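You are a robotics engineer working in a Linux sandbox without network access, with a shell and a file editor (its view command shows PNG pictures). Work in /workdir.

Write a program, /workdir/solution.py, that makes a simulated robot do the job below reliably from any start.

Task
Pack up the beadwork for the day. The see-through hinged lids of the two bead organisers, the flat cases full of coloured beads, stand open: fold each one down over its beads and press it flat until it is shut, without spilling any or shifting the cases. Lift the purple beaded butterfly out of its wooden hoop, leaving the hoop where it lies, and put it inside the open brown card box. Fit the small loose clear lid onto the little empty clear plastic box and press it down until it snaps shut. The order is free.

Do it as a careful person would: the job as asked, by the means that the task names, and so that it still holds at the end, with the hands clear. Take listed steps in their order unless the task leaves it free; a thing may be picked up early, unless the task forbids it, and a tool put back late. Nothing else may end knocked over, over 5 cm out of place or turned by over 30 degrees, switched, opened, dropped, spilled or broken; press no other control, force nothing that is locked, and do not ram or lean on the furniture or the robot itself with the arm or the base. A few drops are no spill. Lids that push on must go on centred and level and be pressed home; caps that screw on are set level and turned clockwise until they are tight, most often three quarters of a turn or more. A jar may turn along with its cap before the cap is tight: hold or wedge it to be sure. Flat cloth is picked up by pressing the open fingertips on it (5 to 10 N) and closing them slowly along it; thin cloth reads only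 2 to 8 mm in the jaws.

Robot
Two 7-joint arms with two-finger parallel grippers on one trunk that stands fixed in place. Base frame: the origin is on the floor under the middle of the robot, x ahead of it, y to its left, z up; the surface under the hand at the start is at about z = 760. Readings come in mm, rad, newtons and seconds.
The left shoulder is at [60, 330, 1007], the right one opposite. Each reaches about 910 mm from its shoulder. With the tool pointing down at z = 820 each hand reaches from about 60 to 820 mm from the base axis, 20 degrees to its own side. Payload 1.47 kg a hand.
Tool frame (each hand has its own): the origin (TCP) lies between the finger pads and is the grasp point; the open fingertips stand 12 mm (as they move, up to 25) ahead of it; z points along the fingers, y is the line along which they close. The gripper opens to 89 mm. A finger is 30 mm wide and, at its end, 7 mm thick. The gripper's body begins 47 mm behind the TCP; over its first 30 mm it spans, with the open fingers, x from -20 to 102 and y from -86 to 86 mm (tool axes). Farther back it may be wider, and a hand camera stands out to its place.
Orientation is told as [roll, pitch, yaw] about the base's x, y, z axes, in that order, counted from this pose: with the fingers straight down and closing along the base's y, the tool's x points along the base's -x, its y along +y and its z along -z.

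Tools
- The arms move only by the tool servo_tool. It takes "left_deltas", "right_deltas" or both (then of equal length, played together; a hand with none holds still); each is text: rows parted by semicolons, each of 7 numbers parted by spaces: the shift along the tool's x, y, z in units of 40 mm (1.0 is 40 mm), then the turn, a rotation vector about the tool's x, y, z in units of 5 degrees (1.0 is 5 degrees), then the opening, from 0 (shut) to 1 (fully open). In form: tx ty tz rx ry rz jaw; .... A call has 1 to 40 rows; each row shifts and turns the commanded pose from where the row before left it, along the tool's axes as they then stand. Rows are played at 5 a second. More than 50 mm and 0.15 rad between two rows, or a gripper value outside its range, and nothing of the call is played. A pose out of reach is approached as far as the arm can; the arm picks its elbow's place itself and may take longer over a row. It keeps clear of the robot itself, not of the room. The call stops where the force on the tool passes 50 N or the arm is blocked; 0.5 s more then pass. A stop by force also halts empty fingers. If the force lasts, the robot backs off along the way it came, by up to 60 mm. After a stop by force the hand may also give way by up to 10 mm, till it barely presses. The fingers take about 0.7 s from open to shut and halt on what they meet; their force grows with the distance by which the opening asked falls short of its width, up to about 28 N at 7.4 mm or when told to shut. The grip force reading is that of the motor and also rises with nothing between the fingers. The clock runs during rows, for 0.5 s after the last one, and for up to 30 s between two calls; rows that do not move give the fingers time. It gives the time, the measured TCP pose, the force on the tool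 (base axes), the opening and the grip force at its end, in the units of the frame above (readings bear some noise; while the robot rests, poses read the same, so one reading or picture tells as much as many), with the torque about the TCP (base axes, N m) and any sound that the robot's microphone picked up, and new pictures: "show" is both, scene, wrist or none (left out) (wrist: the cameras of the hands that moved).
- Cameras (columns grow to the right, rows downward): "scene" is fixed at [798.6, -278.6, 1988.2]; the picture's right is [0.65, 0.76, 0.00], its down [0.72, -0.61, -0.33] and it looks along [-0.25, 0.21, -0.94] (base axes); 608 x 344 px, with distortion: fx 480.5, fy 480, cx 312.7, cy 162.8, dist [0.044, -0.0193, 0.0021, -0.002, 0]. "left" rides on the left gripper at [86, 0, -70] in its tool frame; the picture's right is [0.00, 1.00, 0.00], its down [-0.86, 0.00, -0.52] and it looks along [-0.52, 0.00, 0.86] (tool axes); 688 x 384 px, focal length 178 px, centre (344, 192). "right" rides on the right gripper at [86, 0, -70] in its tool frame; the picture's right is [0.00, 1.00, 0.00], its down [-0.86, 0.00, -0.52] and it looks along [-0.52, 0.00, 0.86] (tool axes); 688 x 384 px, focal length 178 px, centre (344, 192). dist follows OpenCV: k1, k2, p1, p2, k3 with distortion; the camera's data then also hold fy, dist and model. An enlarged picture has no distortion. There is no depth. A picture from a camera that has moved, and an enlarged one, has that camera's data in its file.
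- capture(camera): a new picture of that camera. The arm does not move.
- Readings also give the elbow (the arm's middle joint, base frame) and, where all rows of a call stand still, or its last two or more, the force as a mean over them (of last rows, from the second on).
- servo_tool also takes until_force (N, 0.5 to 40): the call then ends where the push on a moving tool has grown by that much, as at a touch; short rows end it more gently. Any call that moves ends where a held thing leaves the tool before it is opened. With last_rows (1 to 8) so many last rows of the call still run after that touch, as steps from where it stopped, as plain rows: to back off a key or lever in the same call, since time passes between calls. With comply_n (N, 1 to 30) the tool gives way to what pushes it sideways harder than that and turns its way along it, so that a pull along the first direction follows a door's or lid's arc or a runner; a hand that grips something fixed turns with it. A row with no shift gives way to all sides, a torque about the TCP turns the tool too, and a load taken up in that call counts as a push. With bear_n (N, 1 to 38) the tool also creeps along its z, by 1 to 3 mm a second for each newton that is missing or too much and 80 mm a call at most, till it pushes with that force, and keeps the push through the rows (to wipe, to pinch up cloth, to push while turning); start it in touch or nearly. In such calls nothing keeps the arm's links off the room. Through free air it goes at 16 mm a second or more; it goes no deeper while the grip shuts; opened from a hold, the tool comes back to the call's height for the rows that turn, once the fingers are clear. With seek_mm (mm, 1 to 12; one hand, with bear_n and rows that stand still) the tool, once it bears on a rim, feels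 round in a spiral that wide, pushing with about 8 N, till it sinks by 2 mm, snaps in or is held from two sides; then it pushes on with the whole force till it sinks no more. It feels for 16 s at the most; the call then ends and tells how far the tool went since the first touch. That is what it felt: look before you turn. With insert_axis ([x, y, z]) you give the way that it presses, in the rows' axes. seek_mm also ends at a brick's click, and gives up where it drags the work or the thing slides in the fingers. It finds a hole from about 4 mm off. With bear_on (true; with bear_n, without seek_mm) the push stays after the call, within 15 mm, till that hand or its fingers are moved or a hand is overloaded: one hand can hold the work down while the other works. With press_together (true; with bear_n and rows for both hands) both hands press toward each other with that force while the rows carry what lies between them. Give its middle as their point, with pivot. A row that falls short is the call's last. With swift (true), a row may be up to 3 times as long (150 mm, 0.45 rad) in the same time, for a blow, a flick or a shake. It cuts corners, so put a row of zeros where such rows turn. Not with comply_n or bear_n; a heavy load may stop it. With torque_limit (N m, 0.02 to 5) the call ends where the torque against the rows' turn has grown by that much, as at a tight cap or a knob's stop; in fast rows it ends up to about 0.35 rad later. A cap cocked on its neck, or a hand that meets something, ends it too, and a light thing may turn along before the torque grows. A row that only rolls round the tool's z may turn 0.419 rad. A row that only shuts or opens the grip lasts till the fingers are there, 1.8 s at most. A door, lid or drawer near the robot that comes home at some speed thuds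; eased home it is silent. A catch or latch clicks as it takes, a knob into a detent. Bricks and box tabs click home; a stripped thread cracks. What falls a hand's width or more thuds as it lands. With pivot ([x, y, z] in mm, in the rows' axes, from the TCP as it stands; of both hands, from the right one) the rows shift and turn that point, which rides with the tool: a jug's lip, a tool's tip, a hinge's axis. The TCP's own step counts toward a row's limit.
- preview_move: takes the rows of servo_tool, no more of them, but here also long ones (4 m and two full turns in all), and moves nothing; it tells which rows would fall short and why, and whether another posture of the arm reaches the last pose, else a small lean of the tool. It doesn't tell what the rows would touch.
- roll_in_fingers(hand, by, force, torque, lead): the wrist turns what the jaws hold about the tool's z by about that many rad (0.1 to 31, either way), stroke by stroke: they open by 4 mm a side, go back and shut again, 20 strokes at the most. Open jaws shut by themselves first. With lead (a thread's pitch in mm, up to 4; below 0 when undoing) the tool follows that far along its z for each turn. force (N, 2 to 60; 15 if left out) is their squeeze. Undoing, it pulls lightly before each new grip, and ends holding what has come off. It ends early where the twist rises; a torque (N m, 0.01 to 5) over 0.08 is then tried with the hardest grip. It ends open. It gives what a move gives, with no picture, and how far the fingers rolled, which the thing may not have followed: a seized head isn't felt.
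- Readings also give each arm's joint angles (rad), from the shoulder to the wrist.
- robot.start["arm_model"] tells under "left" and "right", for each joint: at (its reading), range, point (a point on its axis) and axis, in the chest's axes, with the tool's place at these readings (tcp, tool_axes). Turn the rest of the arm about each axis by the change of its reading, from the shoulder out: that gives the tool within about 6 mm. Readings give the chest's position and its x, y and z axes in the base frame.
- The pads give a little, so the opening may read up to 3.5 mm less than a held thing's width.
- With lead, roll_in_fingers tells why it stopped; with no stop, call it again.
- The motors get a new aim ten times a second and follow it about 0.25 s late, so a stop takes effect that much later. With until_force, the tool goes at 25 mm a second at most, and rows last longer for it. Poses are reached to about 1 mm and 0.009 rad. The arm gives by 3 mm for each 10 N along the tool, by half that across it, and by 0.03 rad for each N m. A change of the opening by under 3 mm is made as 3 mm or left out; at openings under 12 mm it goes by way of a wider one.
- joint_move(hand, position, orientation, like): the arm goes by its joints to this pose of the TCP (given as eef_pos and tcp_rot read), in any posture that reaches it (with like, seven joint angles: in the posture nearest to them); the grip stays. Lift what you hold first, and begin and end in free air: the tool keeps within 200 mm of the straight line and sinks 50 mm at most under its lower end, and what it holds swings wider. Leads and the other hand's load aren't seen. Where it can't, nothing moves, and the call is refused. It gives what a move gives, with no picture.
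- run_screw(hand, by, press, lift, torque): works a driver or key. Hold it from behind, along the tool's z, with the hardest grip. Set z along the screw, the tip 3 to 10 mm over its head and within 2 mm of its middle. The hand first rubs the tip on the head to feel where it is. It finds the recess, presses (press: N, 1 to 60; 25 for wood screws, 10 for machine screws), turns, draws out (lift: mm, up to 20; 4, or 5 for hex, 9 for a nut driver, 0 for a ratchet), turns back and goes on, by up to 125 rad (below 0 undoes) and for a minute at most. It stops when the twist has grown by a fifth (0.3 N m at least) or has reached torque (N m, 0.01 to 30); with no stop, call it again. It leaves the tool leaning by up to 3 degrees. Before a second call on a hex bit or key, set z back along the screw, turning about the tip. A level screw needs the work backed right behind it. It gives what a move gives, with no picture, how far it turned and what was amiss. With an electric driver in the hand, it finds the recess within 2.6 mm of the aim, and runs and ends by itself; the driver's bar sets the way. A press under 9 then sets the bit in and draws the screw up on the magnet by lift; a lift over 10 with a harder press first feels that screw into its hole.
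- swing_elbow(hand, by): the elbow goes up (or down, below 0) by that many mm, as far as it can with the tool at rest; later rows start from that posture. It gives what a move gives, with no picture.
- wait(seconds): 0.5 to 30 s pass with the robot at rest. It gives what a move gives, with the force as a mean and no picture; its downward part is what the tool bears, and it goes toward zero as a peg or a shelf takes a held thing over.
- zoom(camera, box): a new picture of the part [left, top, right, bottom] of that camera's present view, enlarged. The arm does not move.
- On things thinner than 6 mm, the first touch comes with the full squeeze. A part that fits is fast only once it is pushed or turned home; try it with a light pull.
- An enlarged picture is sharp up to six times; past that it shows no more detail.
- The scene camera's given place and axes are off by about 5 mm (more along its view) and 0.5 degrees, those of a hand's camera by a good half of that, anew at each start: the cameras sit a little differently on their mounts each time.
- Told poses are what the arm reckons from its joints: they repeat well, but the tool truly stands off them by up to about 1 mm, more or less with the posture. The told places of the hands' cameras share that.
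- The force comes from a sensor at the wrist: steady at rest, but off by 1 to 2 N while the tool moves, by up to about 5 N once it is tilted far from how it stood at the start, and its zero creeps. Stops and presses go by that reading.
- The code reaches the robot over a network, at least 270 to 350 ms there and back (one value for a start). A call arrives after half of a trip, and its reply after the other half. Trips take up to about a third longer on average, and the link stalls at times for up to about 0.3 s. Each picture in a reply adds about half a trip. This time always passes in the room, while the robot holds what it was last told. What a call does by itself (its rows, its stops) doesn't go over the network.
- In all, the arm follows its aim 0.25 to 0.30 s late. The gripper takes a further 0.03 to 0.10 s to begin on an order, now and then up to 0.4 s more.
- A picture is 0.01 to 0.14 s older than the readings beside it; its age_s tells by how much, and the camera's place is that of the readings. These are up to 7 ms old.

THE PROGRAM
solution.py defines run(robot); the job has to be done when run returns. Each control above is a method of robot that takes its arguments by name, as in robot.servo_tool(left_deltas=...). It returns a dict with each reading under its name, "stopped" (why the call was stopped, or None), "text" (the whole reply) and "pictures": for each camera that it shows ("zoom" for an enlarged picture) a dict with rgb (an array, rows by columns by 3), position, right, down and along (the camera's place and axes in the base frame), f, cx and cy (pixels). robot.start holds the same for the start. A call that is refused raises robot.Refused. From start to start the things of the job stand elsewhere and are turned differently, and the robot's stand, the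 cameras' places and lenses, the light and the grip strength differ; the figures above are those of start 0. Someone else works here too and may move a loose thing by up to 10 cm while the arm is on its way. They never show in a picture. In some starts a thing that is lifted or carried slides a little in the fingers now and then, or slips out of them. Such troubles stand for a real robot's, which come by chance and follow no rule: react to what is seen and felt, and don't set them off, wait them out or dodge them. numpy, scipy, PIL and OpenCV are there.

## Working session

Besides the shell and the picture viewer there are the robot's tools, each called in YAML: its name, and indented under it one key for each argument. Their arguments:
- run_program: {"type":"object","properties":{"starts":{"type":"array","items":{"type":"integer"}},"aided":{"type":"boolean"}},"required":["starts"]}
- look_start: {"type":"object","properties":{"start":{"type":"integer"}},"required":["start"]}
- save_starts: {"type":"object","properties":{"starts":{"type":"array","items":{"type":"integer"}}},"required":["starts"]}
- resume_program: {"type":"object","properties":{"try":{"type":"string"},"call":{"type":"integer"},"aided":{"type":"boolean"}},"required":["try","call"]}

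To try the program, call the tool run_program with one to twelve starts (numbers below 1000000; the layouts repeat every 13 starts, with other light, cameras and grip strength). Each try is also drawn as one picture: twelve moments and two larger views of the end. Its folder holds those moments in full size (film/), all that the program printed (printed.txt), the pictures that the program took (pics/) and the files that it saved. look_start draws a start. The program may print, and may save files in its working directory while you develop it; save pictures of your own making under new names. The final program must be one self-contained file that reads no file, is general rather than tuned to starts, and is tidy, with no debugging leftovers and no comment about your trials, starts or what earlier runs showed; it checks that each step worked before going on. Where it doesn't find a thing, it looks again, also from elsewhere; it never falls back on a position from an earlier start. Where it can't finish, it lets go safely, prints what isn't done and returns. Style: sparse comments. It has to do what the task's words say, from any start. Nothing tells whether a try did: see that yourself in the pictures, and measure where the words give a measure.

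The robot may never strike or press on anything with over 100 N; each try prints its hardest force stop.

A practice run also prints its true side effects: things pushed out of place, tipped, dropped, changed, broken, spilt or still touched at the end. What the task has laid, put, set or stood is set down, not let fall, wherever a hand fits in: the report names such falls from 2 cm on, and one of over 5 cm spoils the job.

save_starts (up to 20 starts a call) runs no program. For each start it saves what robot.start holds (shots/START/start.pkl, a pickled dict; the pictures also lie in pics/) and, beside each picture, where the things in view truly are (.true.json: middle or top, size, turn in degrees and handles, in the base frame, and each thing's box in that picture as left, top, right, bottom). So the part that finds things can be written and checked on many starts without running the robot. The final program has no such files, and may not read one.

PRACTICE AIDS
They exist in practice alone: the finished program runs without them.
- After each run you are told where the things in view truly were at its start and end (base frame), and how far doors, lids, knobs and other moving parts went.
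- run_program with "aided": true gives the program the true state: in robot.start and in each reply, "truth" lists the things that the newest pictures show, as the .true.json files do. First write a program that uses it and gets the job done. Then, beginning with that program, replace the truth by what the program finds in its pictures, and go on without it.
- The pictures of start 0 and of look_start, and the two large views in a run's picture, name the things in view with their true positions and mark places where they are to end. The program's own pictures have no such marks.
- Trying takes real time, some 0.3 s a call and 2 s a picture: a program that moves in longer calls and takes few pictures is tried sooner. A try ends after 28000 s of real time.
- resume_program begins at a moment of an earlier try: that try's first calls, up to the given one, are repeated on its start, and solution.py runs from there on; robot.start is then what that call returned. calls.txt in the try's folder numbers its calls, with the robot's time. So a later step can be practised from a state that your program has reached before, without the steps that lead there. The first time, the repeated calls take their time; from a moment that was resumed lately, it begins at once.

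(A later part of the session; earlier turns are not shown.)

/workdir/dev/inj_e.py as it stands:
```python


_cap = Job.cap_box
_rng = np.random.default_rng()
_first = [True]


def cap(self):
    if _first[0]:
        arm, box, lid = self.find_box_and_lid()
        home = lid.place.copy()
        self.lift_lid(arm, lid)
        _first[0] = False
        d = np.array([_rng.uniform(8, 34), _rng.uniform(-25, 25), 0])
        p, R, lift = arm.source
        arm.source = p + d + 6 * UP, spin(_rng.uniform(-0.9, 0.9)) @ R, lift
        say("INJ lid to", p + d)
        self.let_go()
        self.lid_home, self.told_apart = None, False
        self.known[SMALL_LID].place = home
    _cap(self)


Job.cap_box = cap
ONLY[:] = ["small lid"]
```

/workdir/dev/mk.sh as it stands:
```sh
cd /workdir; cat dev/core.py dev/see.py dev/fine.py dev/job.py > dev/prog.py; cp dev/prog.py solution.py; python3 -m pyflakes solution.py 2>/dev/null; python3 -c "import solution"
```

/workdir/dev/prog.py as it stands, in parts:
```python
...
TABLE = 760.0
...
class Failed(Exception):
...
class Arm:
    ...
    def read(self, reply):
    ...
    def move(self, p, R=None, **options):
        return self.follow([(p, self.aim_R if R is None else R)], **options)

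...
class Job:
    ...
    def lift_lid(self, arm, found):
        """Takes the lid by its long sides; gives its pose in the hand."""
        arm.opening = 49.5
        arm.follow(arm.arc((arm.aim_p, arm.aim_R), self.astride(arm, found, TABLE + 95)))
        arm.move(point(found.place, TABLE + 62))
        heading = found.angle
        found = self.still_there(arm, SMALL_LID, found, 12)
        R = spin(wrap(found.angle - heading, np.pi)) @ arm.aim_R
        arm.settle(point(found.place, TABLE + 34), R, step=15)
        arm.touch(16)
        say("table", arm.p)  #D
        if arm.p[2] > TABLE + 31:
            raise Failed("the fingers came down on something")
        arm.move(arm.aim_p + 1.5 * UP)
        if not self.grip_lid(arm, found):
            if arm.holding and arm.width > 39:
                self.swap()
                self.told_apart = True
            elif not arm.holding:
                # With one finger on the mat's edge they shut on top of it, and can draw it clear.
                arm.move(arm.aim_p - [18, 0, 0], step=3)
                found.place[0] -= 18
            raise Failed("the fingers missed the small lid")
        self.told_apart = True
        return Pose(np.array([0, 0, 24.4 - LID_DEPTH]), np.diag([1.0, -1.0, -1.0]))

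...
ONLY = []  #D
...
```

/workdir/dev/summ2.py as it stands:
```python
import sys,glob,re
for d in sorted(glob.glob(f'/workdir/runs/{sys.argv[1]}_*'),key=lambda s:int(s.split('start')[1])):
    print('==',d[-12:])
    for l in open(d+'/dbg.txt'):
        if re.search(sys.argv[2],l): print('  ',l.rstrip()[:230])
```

run_program:
  starts: [10,3,1,7,2,4]

```text
start 10: the program ran to its end; ended at 280 s after 155 calls; force stops 0; side effects: none; picture: runs/049_start10/film.png
truly, at the start (base frame, mm): cut bead organiser lid middle [659.0, -163.0, 831.0], turned to 91.0 degrees (shut 0.0, open 180.0); seed bead organiser lid middle [626.0, 139.0, 846.0], turned to 91.0 degrees (shut 0.0, open 180.0); beaded felt butterfly middle [778.0, -35.0, 777.0], turned -90.0 degrees; brown gift box top [322.0, 100.0, 761.0], turned -176.0 degrees; small findings box middle [212.0, -161.0, 769.0], turned 104.0 degrees; brown gift box middle [322.0, 100.0, 777.0], turned -176.0 degrees; small findings box lid middle [430.0, -210.0, 763.0], turned -90.0 degrees; tailor's chalk middle [562.0, -344.0, 763.0], turned -55.0 degrees; seed bead organiser middle [679.0, 90.0, 775.0], turned 47.0 degrees; black felt sheet middle [674.0, 2.0, 764.0], turned -90.0 degrees
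truly, at the end (base frame, mm): cut bead organiser lid middle [659.0, -163.0, 831.0], turned to 91.0 degrees (shut 0.0, open 180.0); seed bead organiser lid middle [626.0, 139.0, 846.0], turned to 91.0 degrees (shut 0.0, open 180.0); beaded felt butterfly middle [778.0, -35.0, 777.0], turned -90.0 degrees; brown gift box top [322.0, 100.0, 761.0], turned -176.0 degrees; small findings box middle [210.0, -160.0, 769.0], turned 104.0 degrees; order card middle [245.0, -675.0, 760.0], turned -93.0 degrees; brown gift box lid middle [370.0, -680.0, 767.0], turned -90.0 degrees; lilac floss skein middle [306.0, 724.0, 768.0], turned -101.0 degrees; rubber stamp middle [255.0, -790.0, 799.0], turned -10.0 degrees; coral floss skein middle [495.0, 462.0, 767.0], turned -92.0 degrees
truly, parts that move: cut bead organiser lid turns from 0 (shut) to 180 (open) degrees: 91 at the start, 91 to 91 on the way, 91 at the end; seed bead organiser lid turns from 0 (shut) to 180 (open) degrees: 91 at the start, 91 to 91 on the way, 91 at the end; light box power button slides from 0 (shut) to 2 (open) mm: -0 at the start, -0 to -0 on the way, -0 at the end; kitchen scale tare button slides from 0 (shut) to 2 (open) mm: -0 at the start, -0 to -0 on the way, -0 at the end
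Trying to snap the small lid on: the fingers missed the small lid.
Trying to snap the small lid on: the fingers missed the small lid.
Trying to snap the small lid on: the small lid slipped out.
All done.

start 3: the program ran to its end; ended at 235 s after 130 calls; force stops 0; side effects: none; picture: runs/049_start3/film.png
truly, at the start (base frame, mm): cut bead organiser lid middle [709.0, -163.0, 831.0], turned to 91.0 degrees (shut 0.0, open 180.0); seed bead organiser lid middle [676.0, 139.0, 846.0], turned to 91.0 degrees (shut 0.0, open 180.0); beaded felt butterfly middle [828.0, -35.0, 777.0], turned -90.0 degrees; brown gift box top [408.0, 25.0, 761.0], turned 169.0 degrees; small findings box middle [288.0, -244.0, 769.0], turned 39.0 degrees; small findings box lid middle [480.0, -210.0, 763.0], turned -90.0 degrees; brown gift box middle [408.0, 25.0, 777.0], turned 169.0 degrees; tailor's chalk middle [612.0, -344.0, 763.0], turned -55.0 degrees
truly, at the end (base frame, mm): cut bead organiser lid middle [709.0, -163.0, 831.0], turned to 91.0 degrees (shut 0.0, open 180.0); seed bead organiser lid middle [676.0, 139.0, 846.0], turned to 91.0 degrees (shut 0.0, open 180.0); beaded felt butterfly middle [828.0, -35.0, 777.0], turned -90.0 degrees; brown gift box top [408.0, 25.0, 761.0], turned 169.0 degrees; small findings box middle [291.0, -241.0, 769.0], turned 39.0 degrees; order card middle [295.0, -675.0, 760.0], turned -93.0 degrees; lilac floss skein middle [356.0, 724.0, 768.0], turned -101.0 degrees; brown gift box lid middle [420.0, -680.0, 767.0], turned -90.0 degrees; rubber stamp middle [305.0, -790.0, 799.0], turned -10.0 degrees; spray bottle middle [435.0, -797.0, 870.0], turned 0.0 degrees
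truly, parts that move: cut bead organiser lid turns from 0 (shut) to 180 (open) degrees: 91 at the start, 91 to 91 on the way, 91 at the end; seed bead organiser lid turns from 0 (shut) to 180 (open) degrees: 91 at the start, 91 to 91 on the way, 91 at the end; light box power button slides from 0 (shut) to 2 (open) mm: -0 at the start, -0 to -0 on the way, -0 at the end; small hoop thumbscrew turns from 0 (shut) to 1440 (open) degrees: 0 at the start, 0 to 0 on the way, 0 at the end
Trying to snap the small lid on: the fingers missed the small lid.
Trying to snap the small lid on: the fingers missed the small lid.
All done.

start 1: the program ran to its end; ended at 285 s after 155 calls; force stops 0; side effects: none; picture: runs/049_start1/film.png
truly, at the start (base frame, mm): cut bead organiser lid middle [659.0, -113.0, 831.0], turned to 91.0 degrees (shut 0.0, open 180.0); seed bead organiser lid middle [626.0, 189.0, 846.0], turned to 91.0 degrees (shut 0.0, open 180.0); beaded felt butterfly middle [778.0, 15.0, 777.0], turned -90.0 degrees; brown gift box top [302.0, 291.0, 761.0], turned -11.0 degrees; small findings box middle [335.0, -69.0, 769.0], turned -35.0 degrees; brown gift box middle [302.0, 291.0, 777.0], turned -11.0 degrees; small findings box lid middle [430.0, -160.0, 763.0], turned -90.0 degrees; tailor's chalk middle [562.0, -293.0, 763.0], turned -55.0 degrees
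truly, at the end (base frame, mm): cut bead organiser lid middle [660.0, -113.0, 831.0], turned to 91.0 degrees (shut 0.0, open 180.0); seed bead organiser lid middle [626.0, 189.0, 846.0], turned to 91.0 degrees (shut 0.0, open 180.0); beaded felt butterfly middle [779.0, 16.0, 777.0], turned -90.0 degrees; brown gift box top [302.0, 291.0, 761.0], turned -11.0 degrees; small findings box middle [333.0, -70.0, 769.0], turned -35.0 degrees; spray bottle middle [385.0, -747.0, 870.0], turned 0.0 degrees; order card middle [245.0, -625.0, 760.0], turned -93.0 degrees; brown gift box lid middle [370.0, -630.0, 767.0], turned -90.0 degrees; rubber stamp middle [255.0, -740.0, 799.0], turned -10.0 degrees; lilac floss skein middle [306.0, 774.0, 768.0], turned -101.0 degrees; coral floss skein middle [495.0, 512.0, 767.0], turned -92.0 degrees; ink pad middle [249.0, -832.0, 766.0], turned -90.0 degrees; teal floss skein middle [519.0, 510.0, 767.0], turned -89.0 degrees; ink pad lid middle [323.0, -832.0, 762.0], turned to 180.0 degrees (shut 0.0, open 180.0)
truly, parts that move: cut bead organiser lid turns from 0 (shut) to 180 (open) degrees: 91 at the start, 91 to 91 on the way, 91 at the end; seed bead organiser lid turns from 0 (shut) to 180 (open) degrees: 91 at the start, 91 to 91 on the way, 91 at the end; ink pad lid turns from 0 (shut) to 180 (open) degrees: 180 at the start, 180 to 180 on the way, 180 at the end; iron heat dial turns from 0 (shut) to 270 (open) degrees: 0 at the start, 0 to 0 on the way, 0 at the end; bead spinner power button slides from 0 (shut) to 2 (open) mm: -0 at the start, -0 to -0 on the way, -0 at the end
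Trying to snap the small lid on: the fingers missed the small lid.
Trying to snap the small lid on: the fingers missed the small lid.
Trying to snap the small lid on: the fingers missed the small lid.
All done.

start 7: the program ran to its end; ended at 145 s after 80 calls; force stops 0; side effects: none; picture: runs/049_start7/film.png
truly, at the start (base frame, mm): cut bead organiser lid middle [659.0, -63.0, 831.0], turned to 91.0 degrees (shut 0.0, open 180.0); seed bead organiser lid middle [626.0, 239.0, 846.0], turned to 91.0 degrees (shut 0.0, open 180.0); beaded felt butterfly middle [778.0, 65.0, 777.0], turned -90.0 degrees; brown gift box top [315.0, 328.0, 761.0], turned -166.0 degrees; small findings box middle [345.0, -226.0, 769.0], turned -172.0 degrees; small findings box lid middle [430.0, -110.0, 763.0], turned -90.0 degrees; brown gift box middle [315.0, 328.0, 777.0], turned -166.0 degrees; tailor's chalk middle [562.0, -243.0, 763.0], turned -55.0 degrees; cut bead organiser middle [698.0, -22.0, 775.0], turned 137.0 degrees; seed bead organiser middle [679.0, 190.0, 775.0], turned 47.0 degrees; black felt sheet middle [674.0, 102.0, 764.0], turned -90.0 degrees; coral floss skein middle [495.0, 562.0, 767.0], turned -92.0 degrees
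truly, at the end (base frame, mm): cut bead organiser lid middle [659.0, -63.0, 831.0], turned to 91.0 degrees (shut 0.0, open 180.0); seed bead organiser lid middle [626.0, 239.0, 846.0], turned to 91.0 degrees (shut 0.0, open 180.0); beaded felt butterfly middle [778.0, 65.0, 777.0], turned -90.0 degrees; brown gift box top [315.0, 328.0, 761.0], turned -166.0 degrees; small findings box middle [345.0, -228.0, 769.0], turned -172.0 degrees; spray bottle trigger middle [348.0, -697.0, 935.0], turned to -0.0 degrees (shut 0.0, open 20.0); spray bottle middle [385.0, -697.0, 870.0], turned 0.0 degrees; rubber stamp middle [255.0, -690.0, 799.0], turned -10.0 degrees; order card middle [245.0, -575.0, 760.0], turned -93.0 degrees; brown gift box lid middle [370.0, -580.0, 767.0], turned -90.0 degrees; ink pad middle [249.0, -782.0, 766.0], turned -90.0 degrees; ink pad lid middle [323.0, -782.0, 762.0], turned to 180.0 degrees (shut 0.0, open 180.0); coral floss skein middle [495.0, 562.0, 767.0], turned -92.0 degrees; lilac floss skein middle [306.0, 824.0, 768.0], turned -101.0 degrees; brown gift box middle [315.0, 328.0, 777.0], turned -166.0 degrees; teal floss skein middle [519.0, 560.0, 767.0], turned -89.0 degrees
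truly, parts that move: cut bead organiser lid turns from 0 (shut) to 180 (open) degrees: 91 at the start, 91 to 91 on the way, 91 at the end; seed bead organiser lid turns from 0 (shut) to 180 (open) degrees: 91 at the start, 91 to 91 on the way, 91 at the end; iron heat dial turns from 0 (shut) to 270 (open) degrees: 0 at the start, 0 to 0 on the way, 0 at the end; hand vacuum power button slides from 0 (shut) to 2 (open) mm: -0 at the start, -0 to -0 on the way, -0 at the end; bead spinner power button slides from 0 (shut) to 2 (open) mm: -0 at the start, -0 to -0 on the way, -0 at the end; spray bottle trigger turns from 0 (shut) to 20 (open) degrees: -0 at the start, -0 to -0 on the way, -0 at the end; ink pad lid turns from 0 (shut) to 180 (open) degrees: 180 at the start, 180 to 180 on the way, 180 at the end
All done.

start 2: the program ran to its end; ended at 125 s after 73 calls; force stops 0; side effects: none; picture: runs/049_start2/film.png
truly, at the start (base frame, mm): cut bead organiser lid middle [659.0, -63.0, 831.0], turned to 91.0 degrees (shut 0.0, open 180.0); seed bead organiser lid middle [626.0, 239.0, 846.0], turned to 91.0 degrees (shut 0.0, open 180.0); beaded felt butterfly middle [778.0, 65.0, 777.0], turned -90.0 degrees; brown gift box top [377.0, 292.0, 761.0], turned -80.0 degrees; small findings box middle [336.0, -181.0, 769.0], turned -19.0 degrees; small findings box lid middle [430.0, -110.0, 763.0], turned -90.0 degrees; brown gift box middle [377.0, 292.0, 777.0], turned -80.0 degrees; tailor's chalk middle [562.0, -244.0, 763.0], turned -55.0 degrees; seed bead organiser middle [679.0, 190.0, 775.0], turned 47.0 degrees; black felt sheet middle [674.0, 102.0, 764.0], turned -90.0 degrees; cut bead organiser middle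 [698.0, -22.0, 775.0], turned 137.0 degrees
truly, at the end (base frame, mm): cut bead organiser lid middle [659.0, -63.0, 831.0], turned to 91.0 degrees (shut 0.0, open 180.0); seed bead organiser lid middle [626.0, 239.0, 846.0], turned to 91.0 degrees (shut 0.0, open 180.0); beaded felt butterfly middle [778.0, 65.0, 777.0], turned -90.0 degrees; brown gift box top [377.0, 292.0, 761.0], turned -80.0 degrees; small findings box middle [334.0, -182.0, 769.0], turned -18.0 degrees; spray bottle trigger middle [348.0, -697.0, 935.0], turned to -0.0 degrees (shut 0.0, open 20.0); spray bottle middle [385.0, -697.0, 870.0], turned 0.0 degrees; rubber stamp middle [255.0, -690.0, 799.0], turned -10.0 degrees; order card middle [245.0, -575.0, 760.0], turned -93.0 degrees; brown gift box lid middle [370.0, -580.0, 767.0], turned -90.0 degrees; ink pad middle [249.0, -782.0, 766.0], turned -90.0 degrees; ink pad lid middle [323.0, -782.0, 762.0], turned to 180.0 degrees (shut 0.0, open 180.0); coral floss skein middle [495.0, 562.0, 767.0], turned -92.0 degrees; lilac floss skein middle [306.0, 824.0, 768.0], turned -101.0 degrees; teal floss skein middle [519.0, 560.0, 767.0], turned -89.0 degrees
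truly, parts that move: cut bead organiser lid turns from 0 (shut) to 180 (open) degrees: 91 at the start, 91 to 91 on the way, 91 at the end; seed bead organiser lid turns from 0 (shut) to 180 (open) degrees: 91 at the start, 91 to 91 on the way, 91 at the end; ink pad lid turns from 0 (shut) to 180 (open) degrees: 180 at the start, 180 to 180 on the way, 180 at the end; iron heat dial turns from 0 (shut) to 270 (open) degrees: 0 at the start, 0 to 0 on the way, 0 at the end; hand vacuum power button slides from 0 (shut) to 2 (open) mm: -0 at the start, -0 to -0 on the way, -0 at the end; spray bottle trigger turns from 0 (shut) to 20 (open) degrees: -0 at the start, -0 to -0 on the way, -0 at the end
All done.

start 4: the program ran to its end; ended at 172 s after 99 calls; force stops 0; side effects: none; picture: runs/049_start4/film.png
truly, at the start (base frame, mm): cut bead organiser lid middle [659.0, -113.0, 831.0], turned to 91.0 degrees (shut 0.0, open 180.0); seed bead organiser lid middle [626.0, 189.0, 846.0], turned to 91.0 degrees (shut 0.0, open 180.0); beaded felt butterfly middle [778.0, 15.0, 777.0], turned -90.0 degrees; brown gift box top [272.0, 135.0, 761.0], turned 109.0 degrees; small findings box middle [329.0, -144.0, 769.0], turned -176.0 degrees; small findings box lid middle [430.0, -160.0, 763.0], turned -90.0 degrees; tailor's chalk middle [562.0, -294.0, 763.0], turned -55.0 degrees; brown gift box middle [272.0, 135.0, 777.0], turned 109.0 degrees; cut bead organiser middle [698.0, -72.0, 775.0], turned 137.0 degrees; black felt sheet middle [674.0, 52.0, 764.0], turned -90.0 degrees
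truly, at the end (base frame, mm): cut bead organiser lid middle [659.0, -113.0, 831.0], turned to 91.0 degrees (shut 0.0, open 180.0); seed bead organiser lid middle [626.0, 189.0, 846.0], turned to 91.0 degrees (shut 0.0, open 180.0); beaded felt butterfly middle [778.0, 15.0, 777.0], turned -90.0 degrees; brown gift box top [272.0, 135.0, 761.0], turned 109.0 degrees; small findings box middle [326.0, -146.0, 769.0], turned -175.0 degrees; spray bottle trigger middle [348.0, -747.0, 935.0], turned to -0.0 degrees (shut 0.0, open 20.0); spray bottle middle [385.0, -747.0, 870.0], turned 0.0 degrees; order card middle [245.0, -625.0, 760.0], turned -93.0 degrees; rubber stamp middle [255.0, -740.0, 799.0], turned -10.0 degrees; brown gift box lid middle [370.0, -630.0, 767.0], turned -90.0 degrees; lilac floss skein middle [306.0, 774.0, 768.0], turned -101.0 degrees; coral floss skein middle [495.0, 512.0, 767.0], turned -92.0 degrees; ink pad middle [249.0, -832.0, 766.0], turned -90.0 degrees; teal floss skein middle [519.0, 510.0, 767.0], turned -89.0 degrees; ink pad lid middle [323.0, -832.0, 762.0], turned to 180.0 degrees (shut 0.0, open 180.0)
truly, parts that move: cut bead organiser lid turns from 0 (shut) to 180 (open) degrees: 91 at the start, 91 to 91 on the way, 91 at the end; seed bead organiser lid turns from 0 (shut) to 180 (open) degrees: 91 at the start, 91 to 91 on the way, 91 at the end; spray bottle trigger turns from 0 (shut) to 20 (open) degrees: -0 at the start, -0 to -0 on the way, -0 at the end; ink pad lid turns from 0 (shut) to 180 (open) degrees: 180 at the start, 180 to 180 on the way, 180 at the end; iron heat dial turns from 0 (shut) to 270 (open) degrees: 0 at the start, 0 to 0 on the way, 0 at the end; bead spinner power button slides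 from 0 (shut) to 2 (open) mm: -0 at the start, -0 to -0 on the way, -0 at the end; spinner turntable turns from 0 (shut) to 360 (open) degrees: 0 at the start, 0 to 0 on the way, 0 at the end
All done.
```

```bash
cd /workdir && python3 dev/summ2.py 049 'genuine small lid|INJ|FAILED|hook|table|gripped' | cut -c1-110 | head -100
```

```text
== s/049_start1
   2 genuine small lid [331.2 -70.7 765.   -0.   -0.  144.8] 1.00 opacity 0.92
   4 genuine small lid [ 430.5 -158.8  765.    -0.    -0.    90.2] 0.99 opacity 0.45
   5 genuine small lid [ 429.6 -159.   765.     0.    -0.    90.1] 0.96 opacity 0.56
   5 table [ 429.3 -158.8  783. ]
   5 gripped 43.30 26.90 [ 429.5 -158.7  784.6]
   5 INJ lid to [ 438.4 -146.2  785. ]
   7 genuine small lid [ 439.5 -146.8  765.    -0.     0.   126.6] 0.89 opacity 0.52
   8 genuine small lid [ 439.2 -146.9  765.    -0.     0.   126.9] 0.79 opacity 0.45
   8 table [ 439.4 -147.1  786. ]
   8 gripped 33.20 0.10 [ 440.1 -146.3  790. ]
   8 FAILED the fingers missed the small lid
   10 genuine small lid [ 434.1 -147.7  765.    -0.    -0.   126.3] 0.96 opacity 0.51
   11 genuine small lid [ 433.6 -149.   765.    -0.     0.   126.1] 0.96 opacity 0.42
   11 table [ 433.9 -149.6  785.7]
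   11 gripped 34.00 0.00 [ 434.4 -149.6  790. ]
   11 FAILED the fingers missed the small lid
   13 genuine small lid [ 436.3 -145.4  765.    -0.    -0.   126.3] 0.96 opacity 0.49
   14 genuine small lid [ 436.2 -146.4  765.     0.     0.   126.3] 0.93 opacity 0.41
   14 table [ 436.5 -145.9  785.7]
   14 gripped 34.40 0.10 [ 436.6 -145.1  790. ]
   14 FAILED the fingers missed the small lid
   16 genuine small lid [ 430.5 -141.3  765.    -0.     0.   126.3] 0.97 opacity 0.52
   17 genuine small lid [ 430.5 -142.4  765.     0.     0.   126.3] 0.96 opacity 0.43
   17 table [ 430.7 -142.7  782.9]
   17 gripped 43.30 26.50 [ 430.5 -142.6  784.1]
   19 hook -0.47 seated -2.80 [333.5 -69.7 799.2] [0.0, -0.3, 1.2]
== s/049_start2
   2 genuine small lid [ 429.8 -109.7  765.    -0.     0.    90.1] 0.97 opacity 0.49
   3 genuine small lid [ 429.9 -109.7  765.     0.    -0.    90. ] 0.98 opacity 0.58
   3 table [ 429.8 -109.9  783.1]
   3 gripped 43.20 23.40 [ 429.8 -109.9  784.2]
   3 INJ lid to [ 440.  -119.2  785. ]
   5 genuine small lid [ 439.1 -121.3  765.    -0.    -0.    59.9] 0.79 opacity 0.45
   6 genuine small lid [ 439.2 -121.8  765.    -0.     0.    59.8] 0.69 opacity 0.54
   6 table [ 438.9 -121.5  786. ]
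   6 gripped 43.20 23.10 [ 438.9 -121.7  786.9]
   8 hook 1.28 seated -0.50 [ 332.4 -181.7  801.5] [-0.1, 0.2, 1.5]
== s/049_start3
   2 genuine small lid [ 479.8 -210.9  765.    -0.     0.    89.9] 1.00 opacity 0.41
   3 genuine small lid [ 479.6 -210.9  765.     0.     0.    90. ] 1.00 opacity 0.34
   3 table [ 479.4 -211.7  782.9]
   3 gripped 43.20 26.30 [ 479.6 -211.4  784. ]
   3 INJ lid to [ 509.8 -193.9  785. ]
   5 genuine small lid [ 510.9 -192.   765.    -0.    -0.    83.4] 0.62 opacity 0.34
   6 genuine small lid [ 510.7 -192.2  765.    -0.     0.    83.5] 0.76 opacity 0.31
   7 genuine small lid [ 510.7 -191.3  765.    -0.     0.    83. ] 0.64 opacity 0.31
   7 table [ 511.2 -191.2  785.9]
   7 gripped 32.80 0.70 [ 512.3 -191.6  790.8]
   7 FAILED the fingers missed the small lid
   9 genuine small lid [ 495.5 -191.1  765.    -0.     0.    83.4] 0.80 opacity 0.33
   10 genuine small lid [ 495.4 -190.8  765.    -0.    -0.    83. ] 0.48 opacity 0.31
   10 table [ 495.8 -191.1  785.9]
   10 gripped 33.80 0.40 [ 495.7 -190.9  789.7]
   10 FAILED the fingers missed the small lid
   12 genuine small lid [ 483.5 -190.8  765.    -0.     0.    85.9] 1.00 opacity 0.39
   13 genuine small lid [ 483.6 -190.8  765.     0.     0.    86. ] 1.00 opacity 0.34
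   13 table [ 484.2 -190.5  785.6]
   13 gripped 43.20 24.90 [ 484.1 -190.5  786.6]
   15 hook 1.83 seated -0.42 [ 290.2 -240.6  801.6] [-0.2, -0.4, 1.6]
== s/049_start4
   5 genuine small lid [ 430.1 -159.5  765.    -0.    -0.    90. ] 0.99 opacity 0.46
   6 genuine small lid [ 429.8 -158.9  765.    -0.    -0.    90.2] 0.97 opacity 0.53
   6 table [ 429.6 -158.5  782.6]
   6 gripped 43.10 26.20 [ 429.6 -158.5  783.9]
   6 INJ lid to [ 459.  -180.5  785. ]
   8 genuine small lid [ 458.2 -182.2  765.    -0.    -0.    51.1] 0.68 opacity 0.27
   9 genuine small lid [ 458.  -182.1  765.    -0.    -0.    51.9] 0.72 opacity 0.33
   10 genuine small lid [ 457.6 -182.7  765.    -0.    -0.    51.8] 0.55 opacity 0.42
   10 table [ 458.1 -181.2  785.4]
   10 gripped 43.10 25.50 [ 458.1 -181.3  786.7]
   12 hook 1.63 seated -0.30 [ 326.9 -146.4  801.7] [-0.1, 0.4, 1.2]
== s/049_start7
   2 genuine small lid [ 429.4 -110.4  765.    -0.     0.    90. ] 0.99 opacity 0.51
   3 genuine small lid [ 429.4 -109.6  765.    -0.    -0.    90.1] 0.97 opacity 0.59
   3 table [ 429.4 -109.8  782.4]
   3 gripped 43.30 20.70 [ 429.4 -110.   783.6]
   3 INJ lid to [ 455.3 -105.3  785. ]
   5 genuine small lid [ 455.1 -105.8  765.     0.     0.   110. ] 0.80 opacity 0.33
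   6 genuine small lid [ 456.  -106.9  765.    -0.     0.   110.5] 0.64 opacity 0.55
   6 table [ 455.4 -106.6  785.2]
   6 gripped 43.30 21.10 [ 455.6 -106.7  786.3]
   8 hook -0.33 seated -2.00 [ 343.1 -228.4  800. ] [0.2, -0.3, 1.4]
== /049_start10
   2 genuine small lid [ 430.1 -209.4  765.    -0.     0.    90.1] 1.00 opacity 0.39
   3 genuine small lid [ 430.3 -210.   765.    -0.     0.    90. ] 0.95 opacity 0.32
   3 table [ 430.4 -209.7  783. ]
   3 gripped 43.30 26.90 [ 430.2 -209.8  783.9]
   3 INJ lid to [ 463.2 -223.6  785. ]
   5 genuine small lid [ 462.7 -223.6  765.    -0.    -0.    69.8] 0.69 opacity 0.26
   6 genuine small lid [ 462.8 -223.2  765.     0.    -0.    70.1] 0.74 opacity 0.31
   7 genuine small lid [ 463.6 -222.7  765.    -0.    -0.    69.1] 0.64 opacity 0.23
   7 table [ 463.1 -223.1  786. ]
   7 gripped 33.10 0.10 [ 464.1 -223.1  791.1]
   7 FAILED the fingers missed the small lid
   9 genuine small lid [ 444.2 -220.7  765.    -0.     0.    70. ] 0.94 opacity 0.36
   10 genuine small lid [ 444.5 -219.8  765.    -0.     0.    69.2] 0.58 opacity 0.27
   10 table [ 444.2 -220.1  785.9]
   10 gripped 33.90 0.20 [ 444.4 -220.2  789.9]
   10 FAILED the fingers missed the small lid
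```

```bash
cd /workdir && python3 - <<'E'
j=open('dev/job.py').read()
old=j[j.index("            elif not arm.holding:\n                # With one"):j.index('            raise Failed("the fingers missed the small lid")')]
new='''            elif not arm.holding and arm.p[2] > TABLE + 28.5:
                # With one finger on the mat's edge they shut on top of it, and can draw it clear.
                arm.move(arm.aim_p - [28, 0, 1.5], step=3)
                found.place[0] -= 20
'''
j=j.replace(old,new)
open('dev/job.py','w').write(j)
E
sh dev/mk.sh; cat dev/prog.py dev/inj_e.py > solution.py; sed -i 's/_rng.uniform(8, 34)/_rng.uniform(6, 20)/' solution.py
```

```text
(no output)
```

run_program:
  starts: [1,11,12,5]

```text
start 1: the program ran to its end; ended at 300 s after 166 calls; force stops 0; side effects: none; picture: runs/050_start1/film.png
truly, at the start (base frame, mm): cut bead organiser lid middle [659.0, -113.0, 831.0], turned to 91.0 degrees (shut 0.0, open 180.0); seed bead organiser lid middle [626.0, 189.0, 846.0], turned to 91.0 degrees (shut 0.0, open 180.0); beaded felt butterfly middle [778.0, 15.0, 777.0], turned -90.0 degrees; brown gift box top [302.0, 291.0, 761.0], turned -11.0 degrees; small findings box middle [335.0, -69.0, 769.0], turned -35.0 degrees; brown gift box middle [302.0, 291.0, 777.0], turned -11.0 degrees; small findings box lid middle [430.0, -160.0, 763.0], turned -90.0 degrees; tailor's chalk middle [562.0, -293.0, 763.0], turned -55.0 degrees
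truly, at the end (base frame, mm): cut bead organiser lid middle [659.0, -113.0, 831.0], turned to 91.0 degrees (shut 0.0, open 180.0); seed bead organiser lid middle [626.0, 189.0, 846.0], turned to 91.0 degrees (shut 0.0, open 180.0); beaded felt butterfly middle [778.0, 15.0, 777.0], turned -90.0 degrees; brown gift box top [302.0, 291.0, 761.0], turned -11.0 degrees; small findings box middle [339.0, -71.0, 769.0], turned -33.0 degrees; spray bottle middle [385.0, -747.0, 870.0], turned 0.0 degrees; order card middle [245.0, -625.0, 760.0], turned -93.0 degrees; rubber stamp middle [255.0, -740.0, 799.0], turned -10.0 degrees; brown gift box lid middle [370.0, -630.0, 767.0], turned -90.0 degrees; lilac floss skein middle [306.0, 774.0, 768.0], turned -101.0 degrees; coral floss skein middle [495.0, 512.0, 767.0], turned -92.0 degrees; ink pad middle [249.0, -832.0, 766.0], turned -90.0 degrees; ink pad lid middle [323.0, -832.0, 762.0], turned to 180.0 degrees (shut 0.0, open 180.0); teal floss skein middle [519.0, 510.0, 767.0], turned -89.0 degrees
truly, parts that move: cut bead organiser lid turns from 0 (shut) to 180 (open) degrees: 91 at the start, 91 to 91 on the way, 91 at the end; seed bead organiser lid turns from 0 (shut) to 180 (open) degrees: 91 at the start, 91 to 91 on the way, 91 at the end; ink pad lid turns from 0 (shut) to 180 (open) degrees: 180 at the start, 180 to 180 on the way, 180 at the end; iron heat dial turns from 0 (shut) to 270 (open) degrees: 0 at the start, 0 to 0 on the way, 0 at the end; bead spinner power button slides from 0 (shut) to 2 (open) mm: -0 at the start, -0 to -0 on the way, -0 at the end
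Trying to snap the small lid on: the small lid slipped out.
All done.

start 11: the program ran to its end; ended at 178 s after 105 calls; force stops 0; side effects: none; picture: runs/050_start11/film.png
truly, at the start (base frame, mm): cut bead organiser lid middle [709.0, -163.0, 831.0], turned to 91.0 degrees (shut 0.0, open 180.0); seed bead organiser lid middle [676.0, 139.0, 846.0], turned to 91.0 degrees (shut 0.0, open 180.0); beaded felt butterfly middle [828.0, -35.0, 777.0], turned -90.0 degrees; brown gift box top [309.0, 129.0, 761.0], turned -158.0 degrees; small findings box middle [447.0, -126.0, 769.0], turned 90.0 degrees; small findings box lid middle [480.0, -210.0, 763.0], turned -90.0 degrees; brown gift box middle [309.0, 129.0, 777.0], turned -158.0 degrees; tailor's chalk middle [612.0, -344.0, 763.0], turned -55.0 degrees
truly, at the end (base frame, mm): cut bead organiser lid middle [709.0, -163.0, 831.0], turned to 91.0 degrees (shut 0.0, open 180.0); seed bead organiser lid middle [676.0, 139.0, 846.0], turned to 91.0 degrees (shut 0.0, open 180.0); beaded felt butterfly middle [828.0, -35.0, 777.0], turned -90.0 degrees; brown gift box top [309.0, 129.0, 761.0], turned -158.0 degrees; small findings box middle [448.0, -127.0, 769.0], turned 90.0 degrees; order card middle [295.0, -675.0, 760.0], turned -93.0 degrees; rubber stamp middle [305.0, -790.0, 799.0], turned -10.0 degrees; lilac floss skein middle [356.0, 724.0, 768.0], turned -101.0 degrees; brown gift box lid middle [420.0, -680.0, 767.0], turned -90.0 degrees; spray bottle middle [435.0, -797.0, 870.0], turned 0.0 degrees
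truly, parts that move: cut bead organiser lid turns from 0 (shut) to 180 (open) degrees: 91 at the start, 91 to 91 on the way, 91 at the end; seed bead organiser lid turns from 0 (shut) to 180 (open) degrees: 91 at the start, 91 to 91 on the way, 91 at the end; iron heat dial turns from 0 (shut) to 270 (open) degrees: 0 at the start, 0 to 0 on the way, 0 at the end; bead spinner power button slides from 0 (shut) to 2 (open) mm: -0 at the start, -0 to -0 on the way, -0 at the end
Trying to snap the small lid on: the fingers missed the small lid.
All done.

start 12: the program ran to its end; ended at 175 s after 95 calls; force stops 0; side effects: none; picture: runs/050_start12/film.png
truly, at the start (base frame, mm): cut bead organiser lid middle [659.0, -113.0, 831.0], turned to 91.0 degrees (shut 0.0, open 180.0); seed bead organiser lid middle [626.0, 189.0, 846.0], turned to 91.0 degrees (shut 0.0, open 180.0); beaded felt butterfly middle [778.0, 15.0, 777.0], turned -90.0 degrees; brown gift box top [285.0, 175.0, 761.0], turned -151.0 degrees; small findings box middle [377.0, -219.0, 769.0], turned 34.0 degrees; small findings box lid middle [430.0, -160.0, 763.0], turned -90.0 degrees; brown gift box middle [285.0, 175.0, 777.0], turned -151.0 degrees; tailor's chalk middle [562.0, -294.0, 763.0], turned -55.0 degrees
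truly, at the end (base frame, mm): cut bead organiser lid middle [659.0, -113.0, 831.0], turned to 91.0 degrees (shut 0.0, open 180.0); seed bead organiser lid middle [626.0, 189.0, 846.0], turned to 91.0 degrees (shut 0.0, open 180.0); beaded felt butterfly middle [778.0, 15.0, 777.0], turned -90.0 degrees; brown gift box top [285.0, 175.0, 761.0], turned -151.0 degrees; small findings box middle [377.0, -221.0, 769.0], turned 33.0 degrees; spray bottle middle [385.0, -747.0, 870.0], turned 0.0 degrees; order card middle [245.0, -625.0, 760.0], turned -93.0 degrees; brown gift box lid middle [370.0, -630.0, 767.0], turned -90.0 degrees; rubber stamp middle [255.0, -740.0, 799.0], turned -10.0 degrees; lilac floss skein middle [306.0, 774.0, 768.0], turned -101.0 degrees; coral floss skein middle [495.0, 512.0, 767.0], turned -92.0 degrees; ink pad middle [249.0, -832.0, 766.0], turned -90.0 degrees; ink pad lid middle [323.0, -832.0, 762.0], turned to 180.0 degrees (shut 0.0, open 180.0); teal floss skein middle [519.0, 510.0, 767.0], turned -89.0 degrees
truly, parts that move: cut bead organiser lid turns from 0 (shut) to 180 (open) degrees: 91 at the start, 91 to 91 on the way, 91 at the end; seed bead organiser lid turns from 0 (shut) to 180 (open) degrees: 91 at the start, 91 to 91 on the way, 91 at the end; ink pad lid turns from 0 (shut) to 180 (open) degrees: 180 at the start, 180 to 180 on the way, 180 at the end; iron heat dial turns from 0 (shut) to 270 (open) degrees: 0 at the start, 0 to 0 on the way, 0 at the end; bead spinner power button slides from 0 (shut) to 2 (open) mm: -0 at the start, -0 to -0 on the way, -0 at the end
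Trying to snap the small lid on: the fingers missed the small lid.
All done.

start 5: the program ran to its end; ended at 239 s after 123 calls; force stops 0; side effects: none; picture: runs/050_start5/film.png
truly, at the start (base frame, mm): cut bead organiser lid middle [659.0, -113.0, 831.0], turned to 91.0 degrees (shut 0.0, open 180.0); seed bead organiser lid middle [626.0, 189.0, 846.0], turned to 91.0 degrees (shut 0.0, open 180.0); beaded felt butterfly middle [778.0, 15.0, 777.0], turned -90.0 degrees; brown gift box top [288.0, -65.0, 761.0], turned 66.0 degrees; small findings box middle [378.0, 173.0, 769.0], turned 138.0 degrees; spray bottle trigger middle [348.0, -747.0, 935.0], turned to -0.0 degrees (shut 0.0, open 20.0); spray bottle middle [385.0, -747.0, 870.0], turned 0.0 degrees; brown gift box lid middle [370.0, -630.0, 767.0], turned -90.0 degrees; iron heat dial middle [665.0, -670.0, 844.0], turned to 0.0 degrees (shut 0.0, open 270.0); rubber stamp middle [255.0, -740.0, 799.0], turned -10.0 degrees; iron middle [650.0, -670.0, 841.0], turned 0.0 degrees; ink pad lid middle [323.0, -832.0, 762.0], turned to 180.0 degrees (shut 0.0, open 180.0); order card middle [245.0, -625.0, 760.0], turned -93.0 degrees; silicone iron rest middle [650.0, -670.0, 762.0], turned -90.0 degrees; hand vacuum middle [614.0, -832.0, 836.0], turned 0.0 degrees; ink pad middle [249.0, -832.0, 766.0], turned -90.0 degrees
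truly, at the end (base frame, mm): cut bead organiser lid middle [659.0, -113.0, 831.0], turned to 91.0 degrees (shut 0.0, open 180.0); seed bead organiser lid middle [626.0, 189.0, 846.0], turned to 91.0 degrees (shut 0.0, open 180.0); beaded felt butterfly middle [778.0, 15.0, 777.0], turned -90.0 degrees; brown gift box top [288.0, -65.0, 761.0], turned 66.0 degrees; small findings box middle [376.0, 172.0, 769.0], turned 139.0 degrees; spray bottle trigger middle [348.0, -747.0, 935.0], turned to -0.0 degrees (shut 0.0, open 20.0); spray bottle middle [385.0, -747.0, 870.0], turned 0.0 degrees; order card middle [245.0, -625.0, 760.0], turned -93.0 degrees; brown gift box lid middle [370.0, -630.0, 767.0], turned -90.0 degrees; rubber stamp middle [255.0, -740.0, 799.0], turned -10.0 degrees; lilac floss skein middle [306.0, 774.0, 768.0], turned -101.0 degrees; coral floss skein middle [495.0, 512.0, 767.0], turned -92.0 degrees; ink pad middle [249.0, -832.0, 766.0], turned -90.0 degrees; teal floss skein middle [519.0, 510.0, 767.0], turned -89.0 degrees; ink pad lid middle [323.0, -832.0, 762.0], turned to 180.0 degrees (shut 0.0, open 180.0)
truly, parts that move: cut bead organiser lid turns from 0 (shut) to 180 (open) degrees: 91 at the start, 91 to 91 on the way, 91 at the end; seed bead organiser lid turns from 0 (shut) to 180 (open) degrees: 91 at the start, 91 to 91 on the way, 91 at the end; spray bottle trigger turns from 0 (shut) to 20 (open) degrees: -0 at the start, -0 to -0 on the way, -0 at the end; iron heat dial turns from 0 (shut) to 270 (open) degrees: 0 at the start, 0 to 0 on the way, 0 at the end; ink pad lid turns from 0 (shut) to 180 (open) degrees: 180 at the start, 180 to 180 on the way, 180 at the end; light box power button slides from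 0 (shut) to 2 (open) mm: -0 at the start, -0 to -0 on the way, -0 at the end; bead spinner power button slides from 0 (shut) to 2 (open) mm: -0 at the start, -0 to -0 on the way, -0 at the end
Trying to snap the small lid on: the fingers missed the small lid.
All done.
```

```bash
cd /workdir && grep -E 'small|INJ|FAILED|hook|table|gripped|clear|heard|stood|drawn' runs/050_start1/dbg.txt | cut -c1-150 | head -70; cat dev/prog.py dev/inj.py > solution.py; cat >> solution.py <<'E'
import random
ONLY[:] = ["small lid"]
DROPS = {"small lid": [random.choice([(1, 0.9), (1, 1.0), (2, 0.4), (2, 0.7), (2, 1.0), (2, 0.15)])]}
E
```

```text
1 sight small box [ 434.6 -157.4  777.6] 90.02 1.41
1 genuine small box [ 434.6 -157.5  777.6   -0.     0.    90.1] 0.80 opacity 0.47
2 sight small lid [331.5 -70.2 765. ] 144.88 1.50
2 genuine small lid [331.5 -70.4 765.   -0.   -0.  144.9] 1.00 opacity 0.92
3 sight small box [334.6 -68.  777.6] 144.82 1.48
3 genuine small box [334.6 -68.3 777.6  -0.   -0.  144.9] 0.97 opacity 0.84
4 sight small lid [ 430.2 -159.   765. ] 89.96 1.40
4 genuine small lid [ 430.4 -158.9  765.    -0.    -0.    90.1] 0.97 opacity 0.46
5 sight small lid [ 429.4 -158.3  765. ] 90.14 1.45
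5 genuine small lid [ 429.4 -158.9  765.     0.    -0.    90.1] 0.95 opacity 0.56
5 table [ 428.7 -158.7  783.2]
5 gripped 43.30 26.50 [ 428.9 -158.7  784.2]
5 INJ lid to [ 448.9 -171.   785. ]
6 sight small box [334.8 -68.  777.6] 144.99 1.47
6 genuine small box [334.9 -68.3 777.6  -0.   -0.  144.9] 0.99 opacity 0.81
7 sight small lid [ 449.8 -171.3  765. ] 112.96 1.22
7 genuine small lid [ 450.7 -171.2  765.    -0.     0.   112.3] 0.89 opacity 0.33
8 sight small lid [ 449.1 -170.6  765. ] 114.01 1.20
8 genuine small lid [ 449.5 -171.   765.    -0.     0.   112.4] 0.54 opacity 0.38
8 table [ 449. -171.  786.]
8 gripped 43.30 26.60 [ 449.2 -170.8  787.2]
9 sight small box [335.  -69.7 777.6] 145.01 1.47
9 genuine small box [334.3 -68.9 777.6   0.    0.  144.9] 1.00 opacity 0.78
10 hook 1.92 seated 1.28 [330.5 -67.8 803.3] [0.2, -0.1, 1.9]
11 sight small box [334.4 -70.1 777.6] 144.31 1.49
11 genuine small box [334.1 -69.7 777.6  -0.    0.  144.6] 0.98 opacity 0.77
12 FAILED the small lid slipped out
13 sight small box [334.9 -68.9 777.6] 144.32 1.38
13 genuine small box [334.7 -69.1 777.6  -0.    0.  144.4] 1.00 opacity 0.93
14 clear sees [-36.2  -4.4 -12.6] 157.02 0.81
14 gripped 43.30 27.40 [287.8 -69.4 786.4]
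14 clear [ 444.9 -160.7  787. ] 43.30
15 sight small box [335.2 -70.2 777.6] 145.61 1.50
15 genuine small box [335.2 -70.3 777.6  -0.   -0.  145.7] 1.00 opacity 0.94
16 sight small lid [ 452.4 -172.6  765. ] 115.86 1.21
16 genuine small lid [ 453.  -172.6  765.    -0.     0.   114.3] 0.83 opacity 0.33
17 sight small lid [ 451.6 -171.9  765. ] 116.75 1.19
17 genuine small lid [ 452.  -172.5  765.    -0.     0.   114.6] 0.51 opacity 0.40
17 table [ 450.8 -171.7  786. ]
17 gripped 43.50 27.00 [ 450.8 -171.7  787.2]
18 sight small box [335.4 -71.3 777.6] 145.81 1.45
18 genuine small box [334.8 -70.8 777.6  -0.    0.  145.9] 1.00 opacity 0.78
19 hook 1.33 seated 0.81 [328.5 -69.9 802.8] [0.2, -0.3, 2.4]
20 sight small box [335.9 -71.9 777.6] 145.91 1.49
20 genuine small box [335.6 -71.5 777.6   0.    0.  146.1] 1.00 opacity 0.78
21 hook 0.70 seated -0.70 [334.4 -68.6 801.3] [-0.1, -0.4, 2.7]
21 heard snap
```

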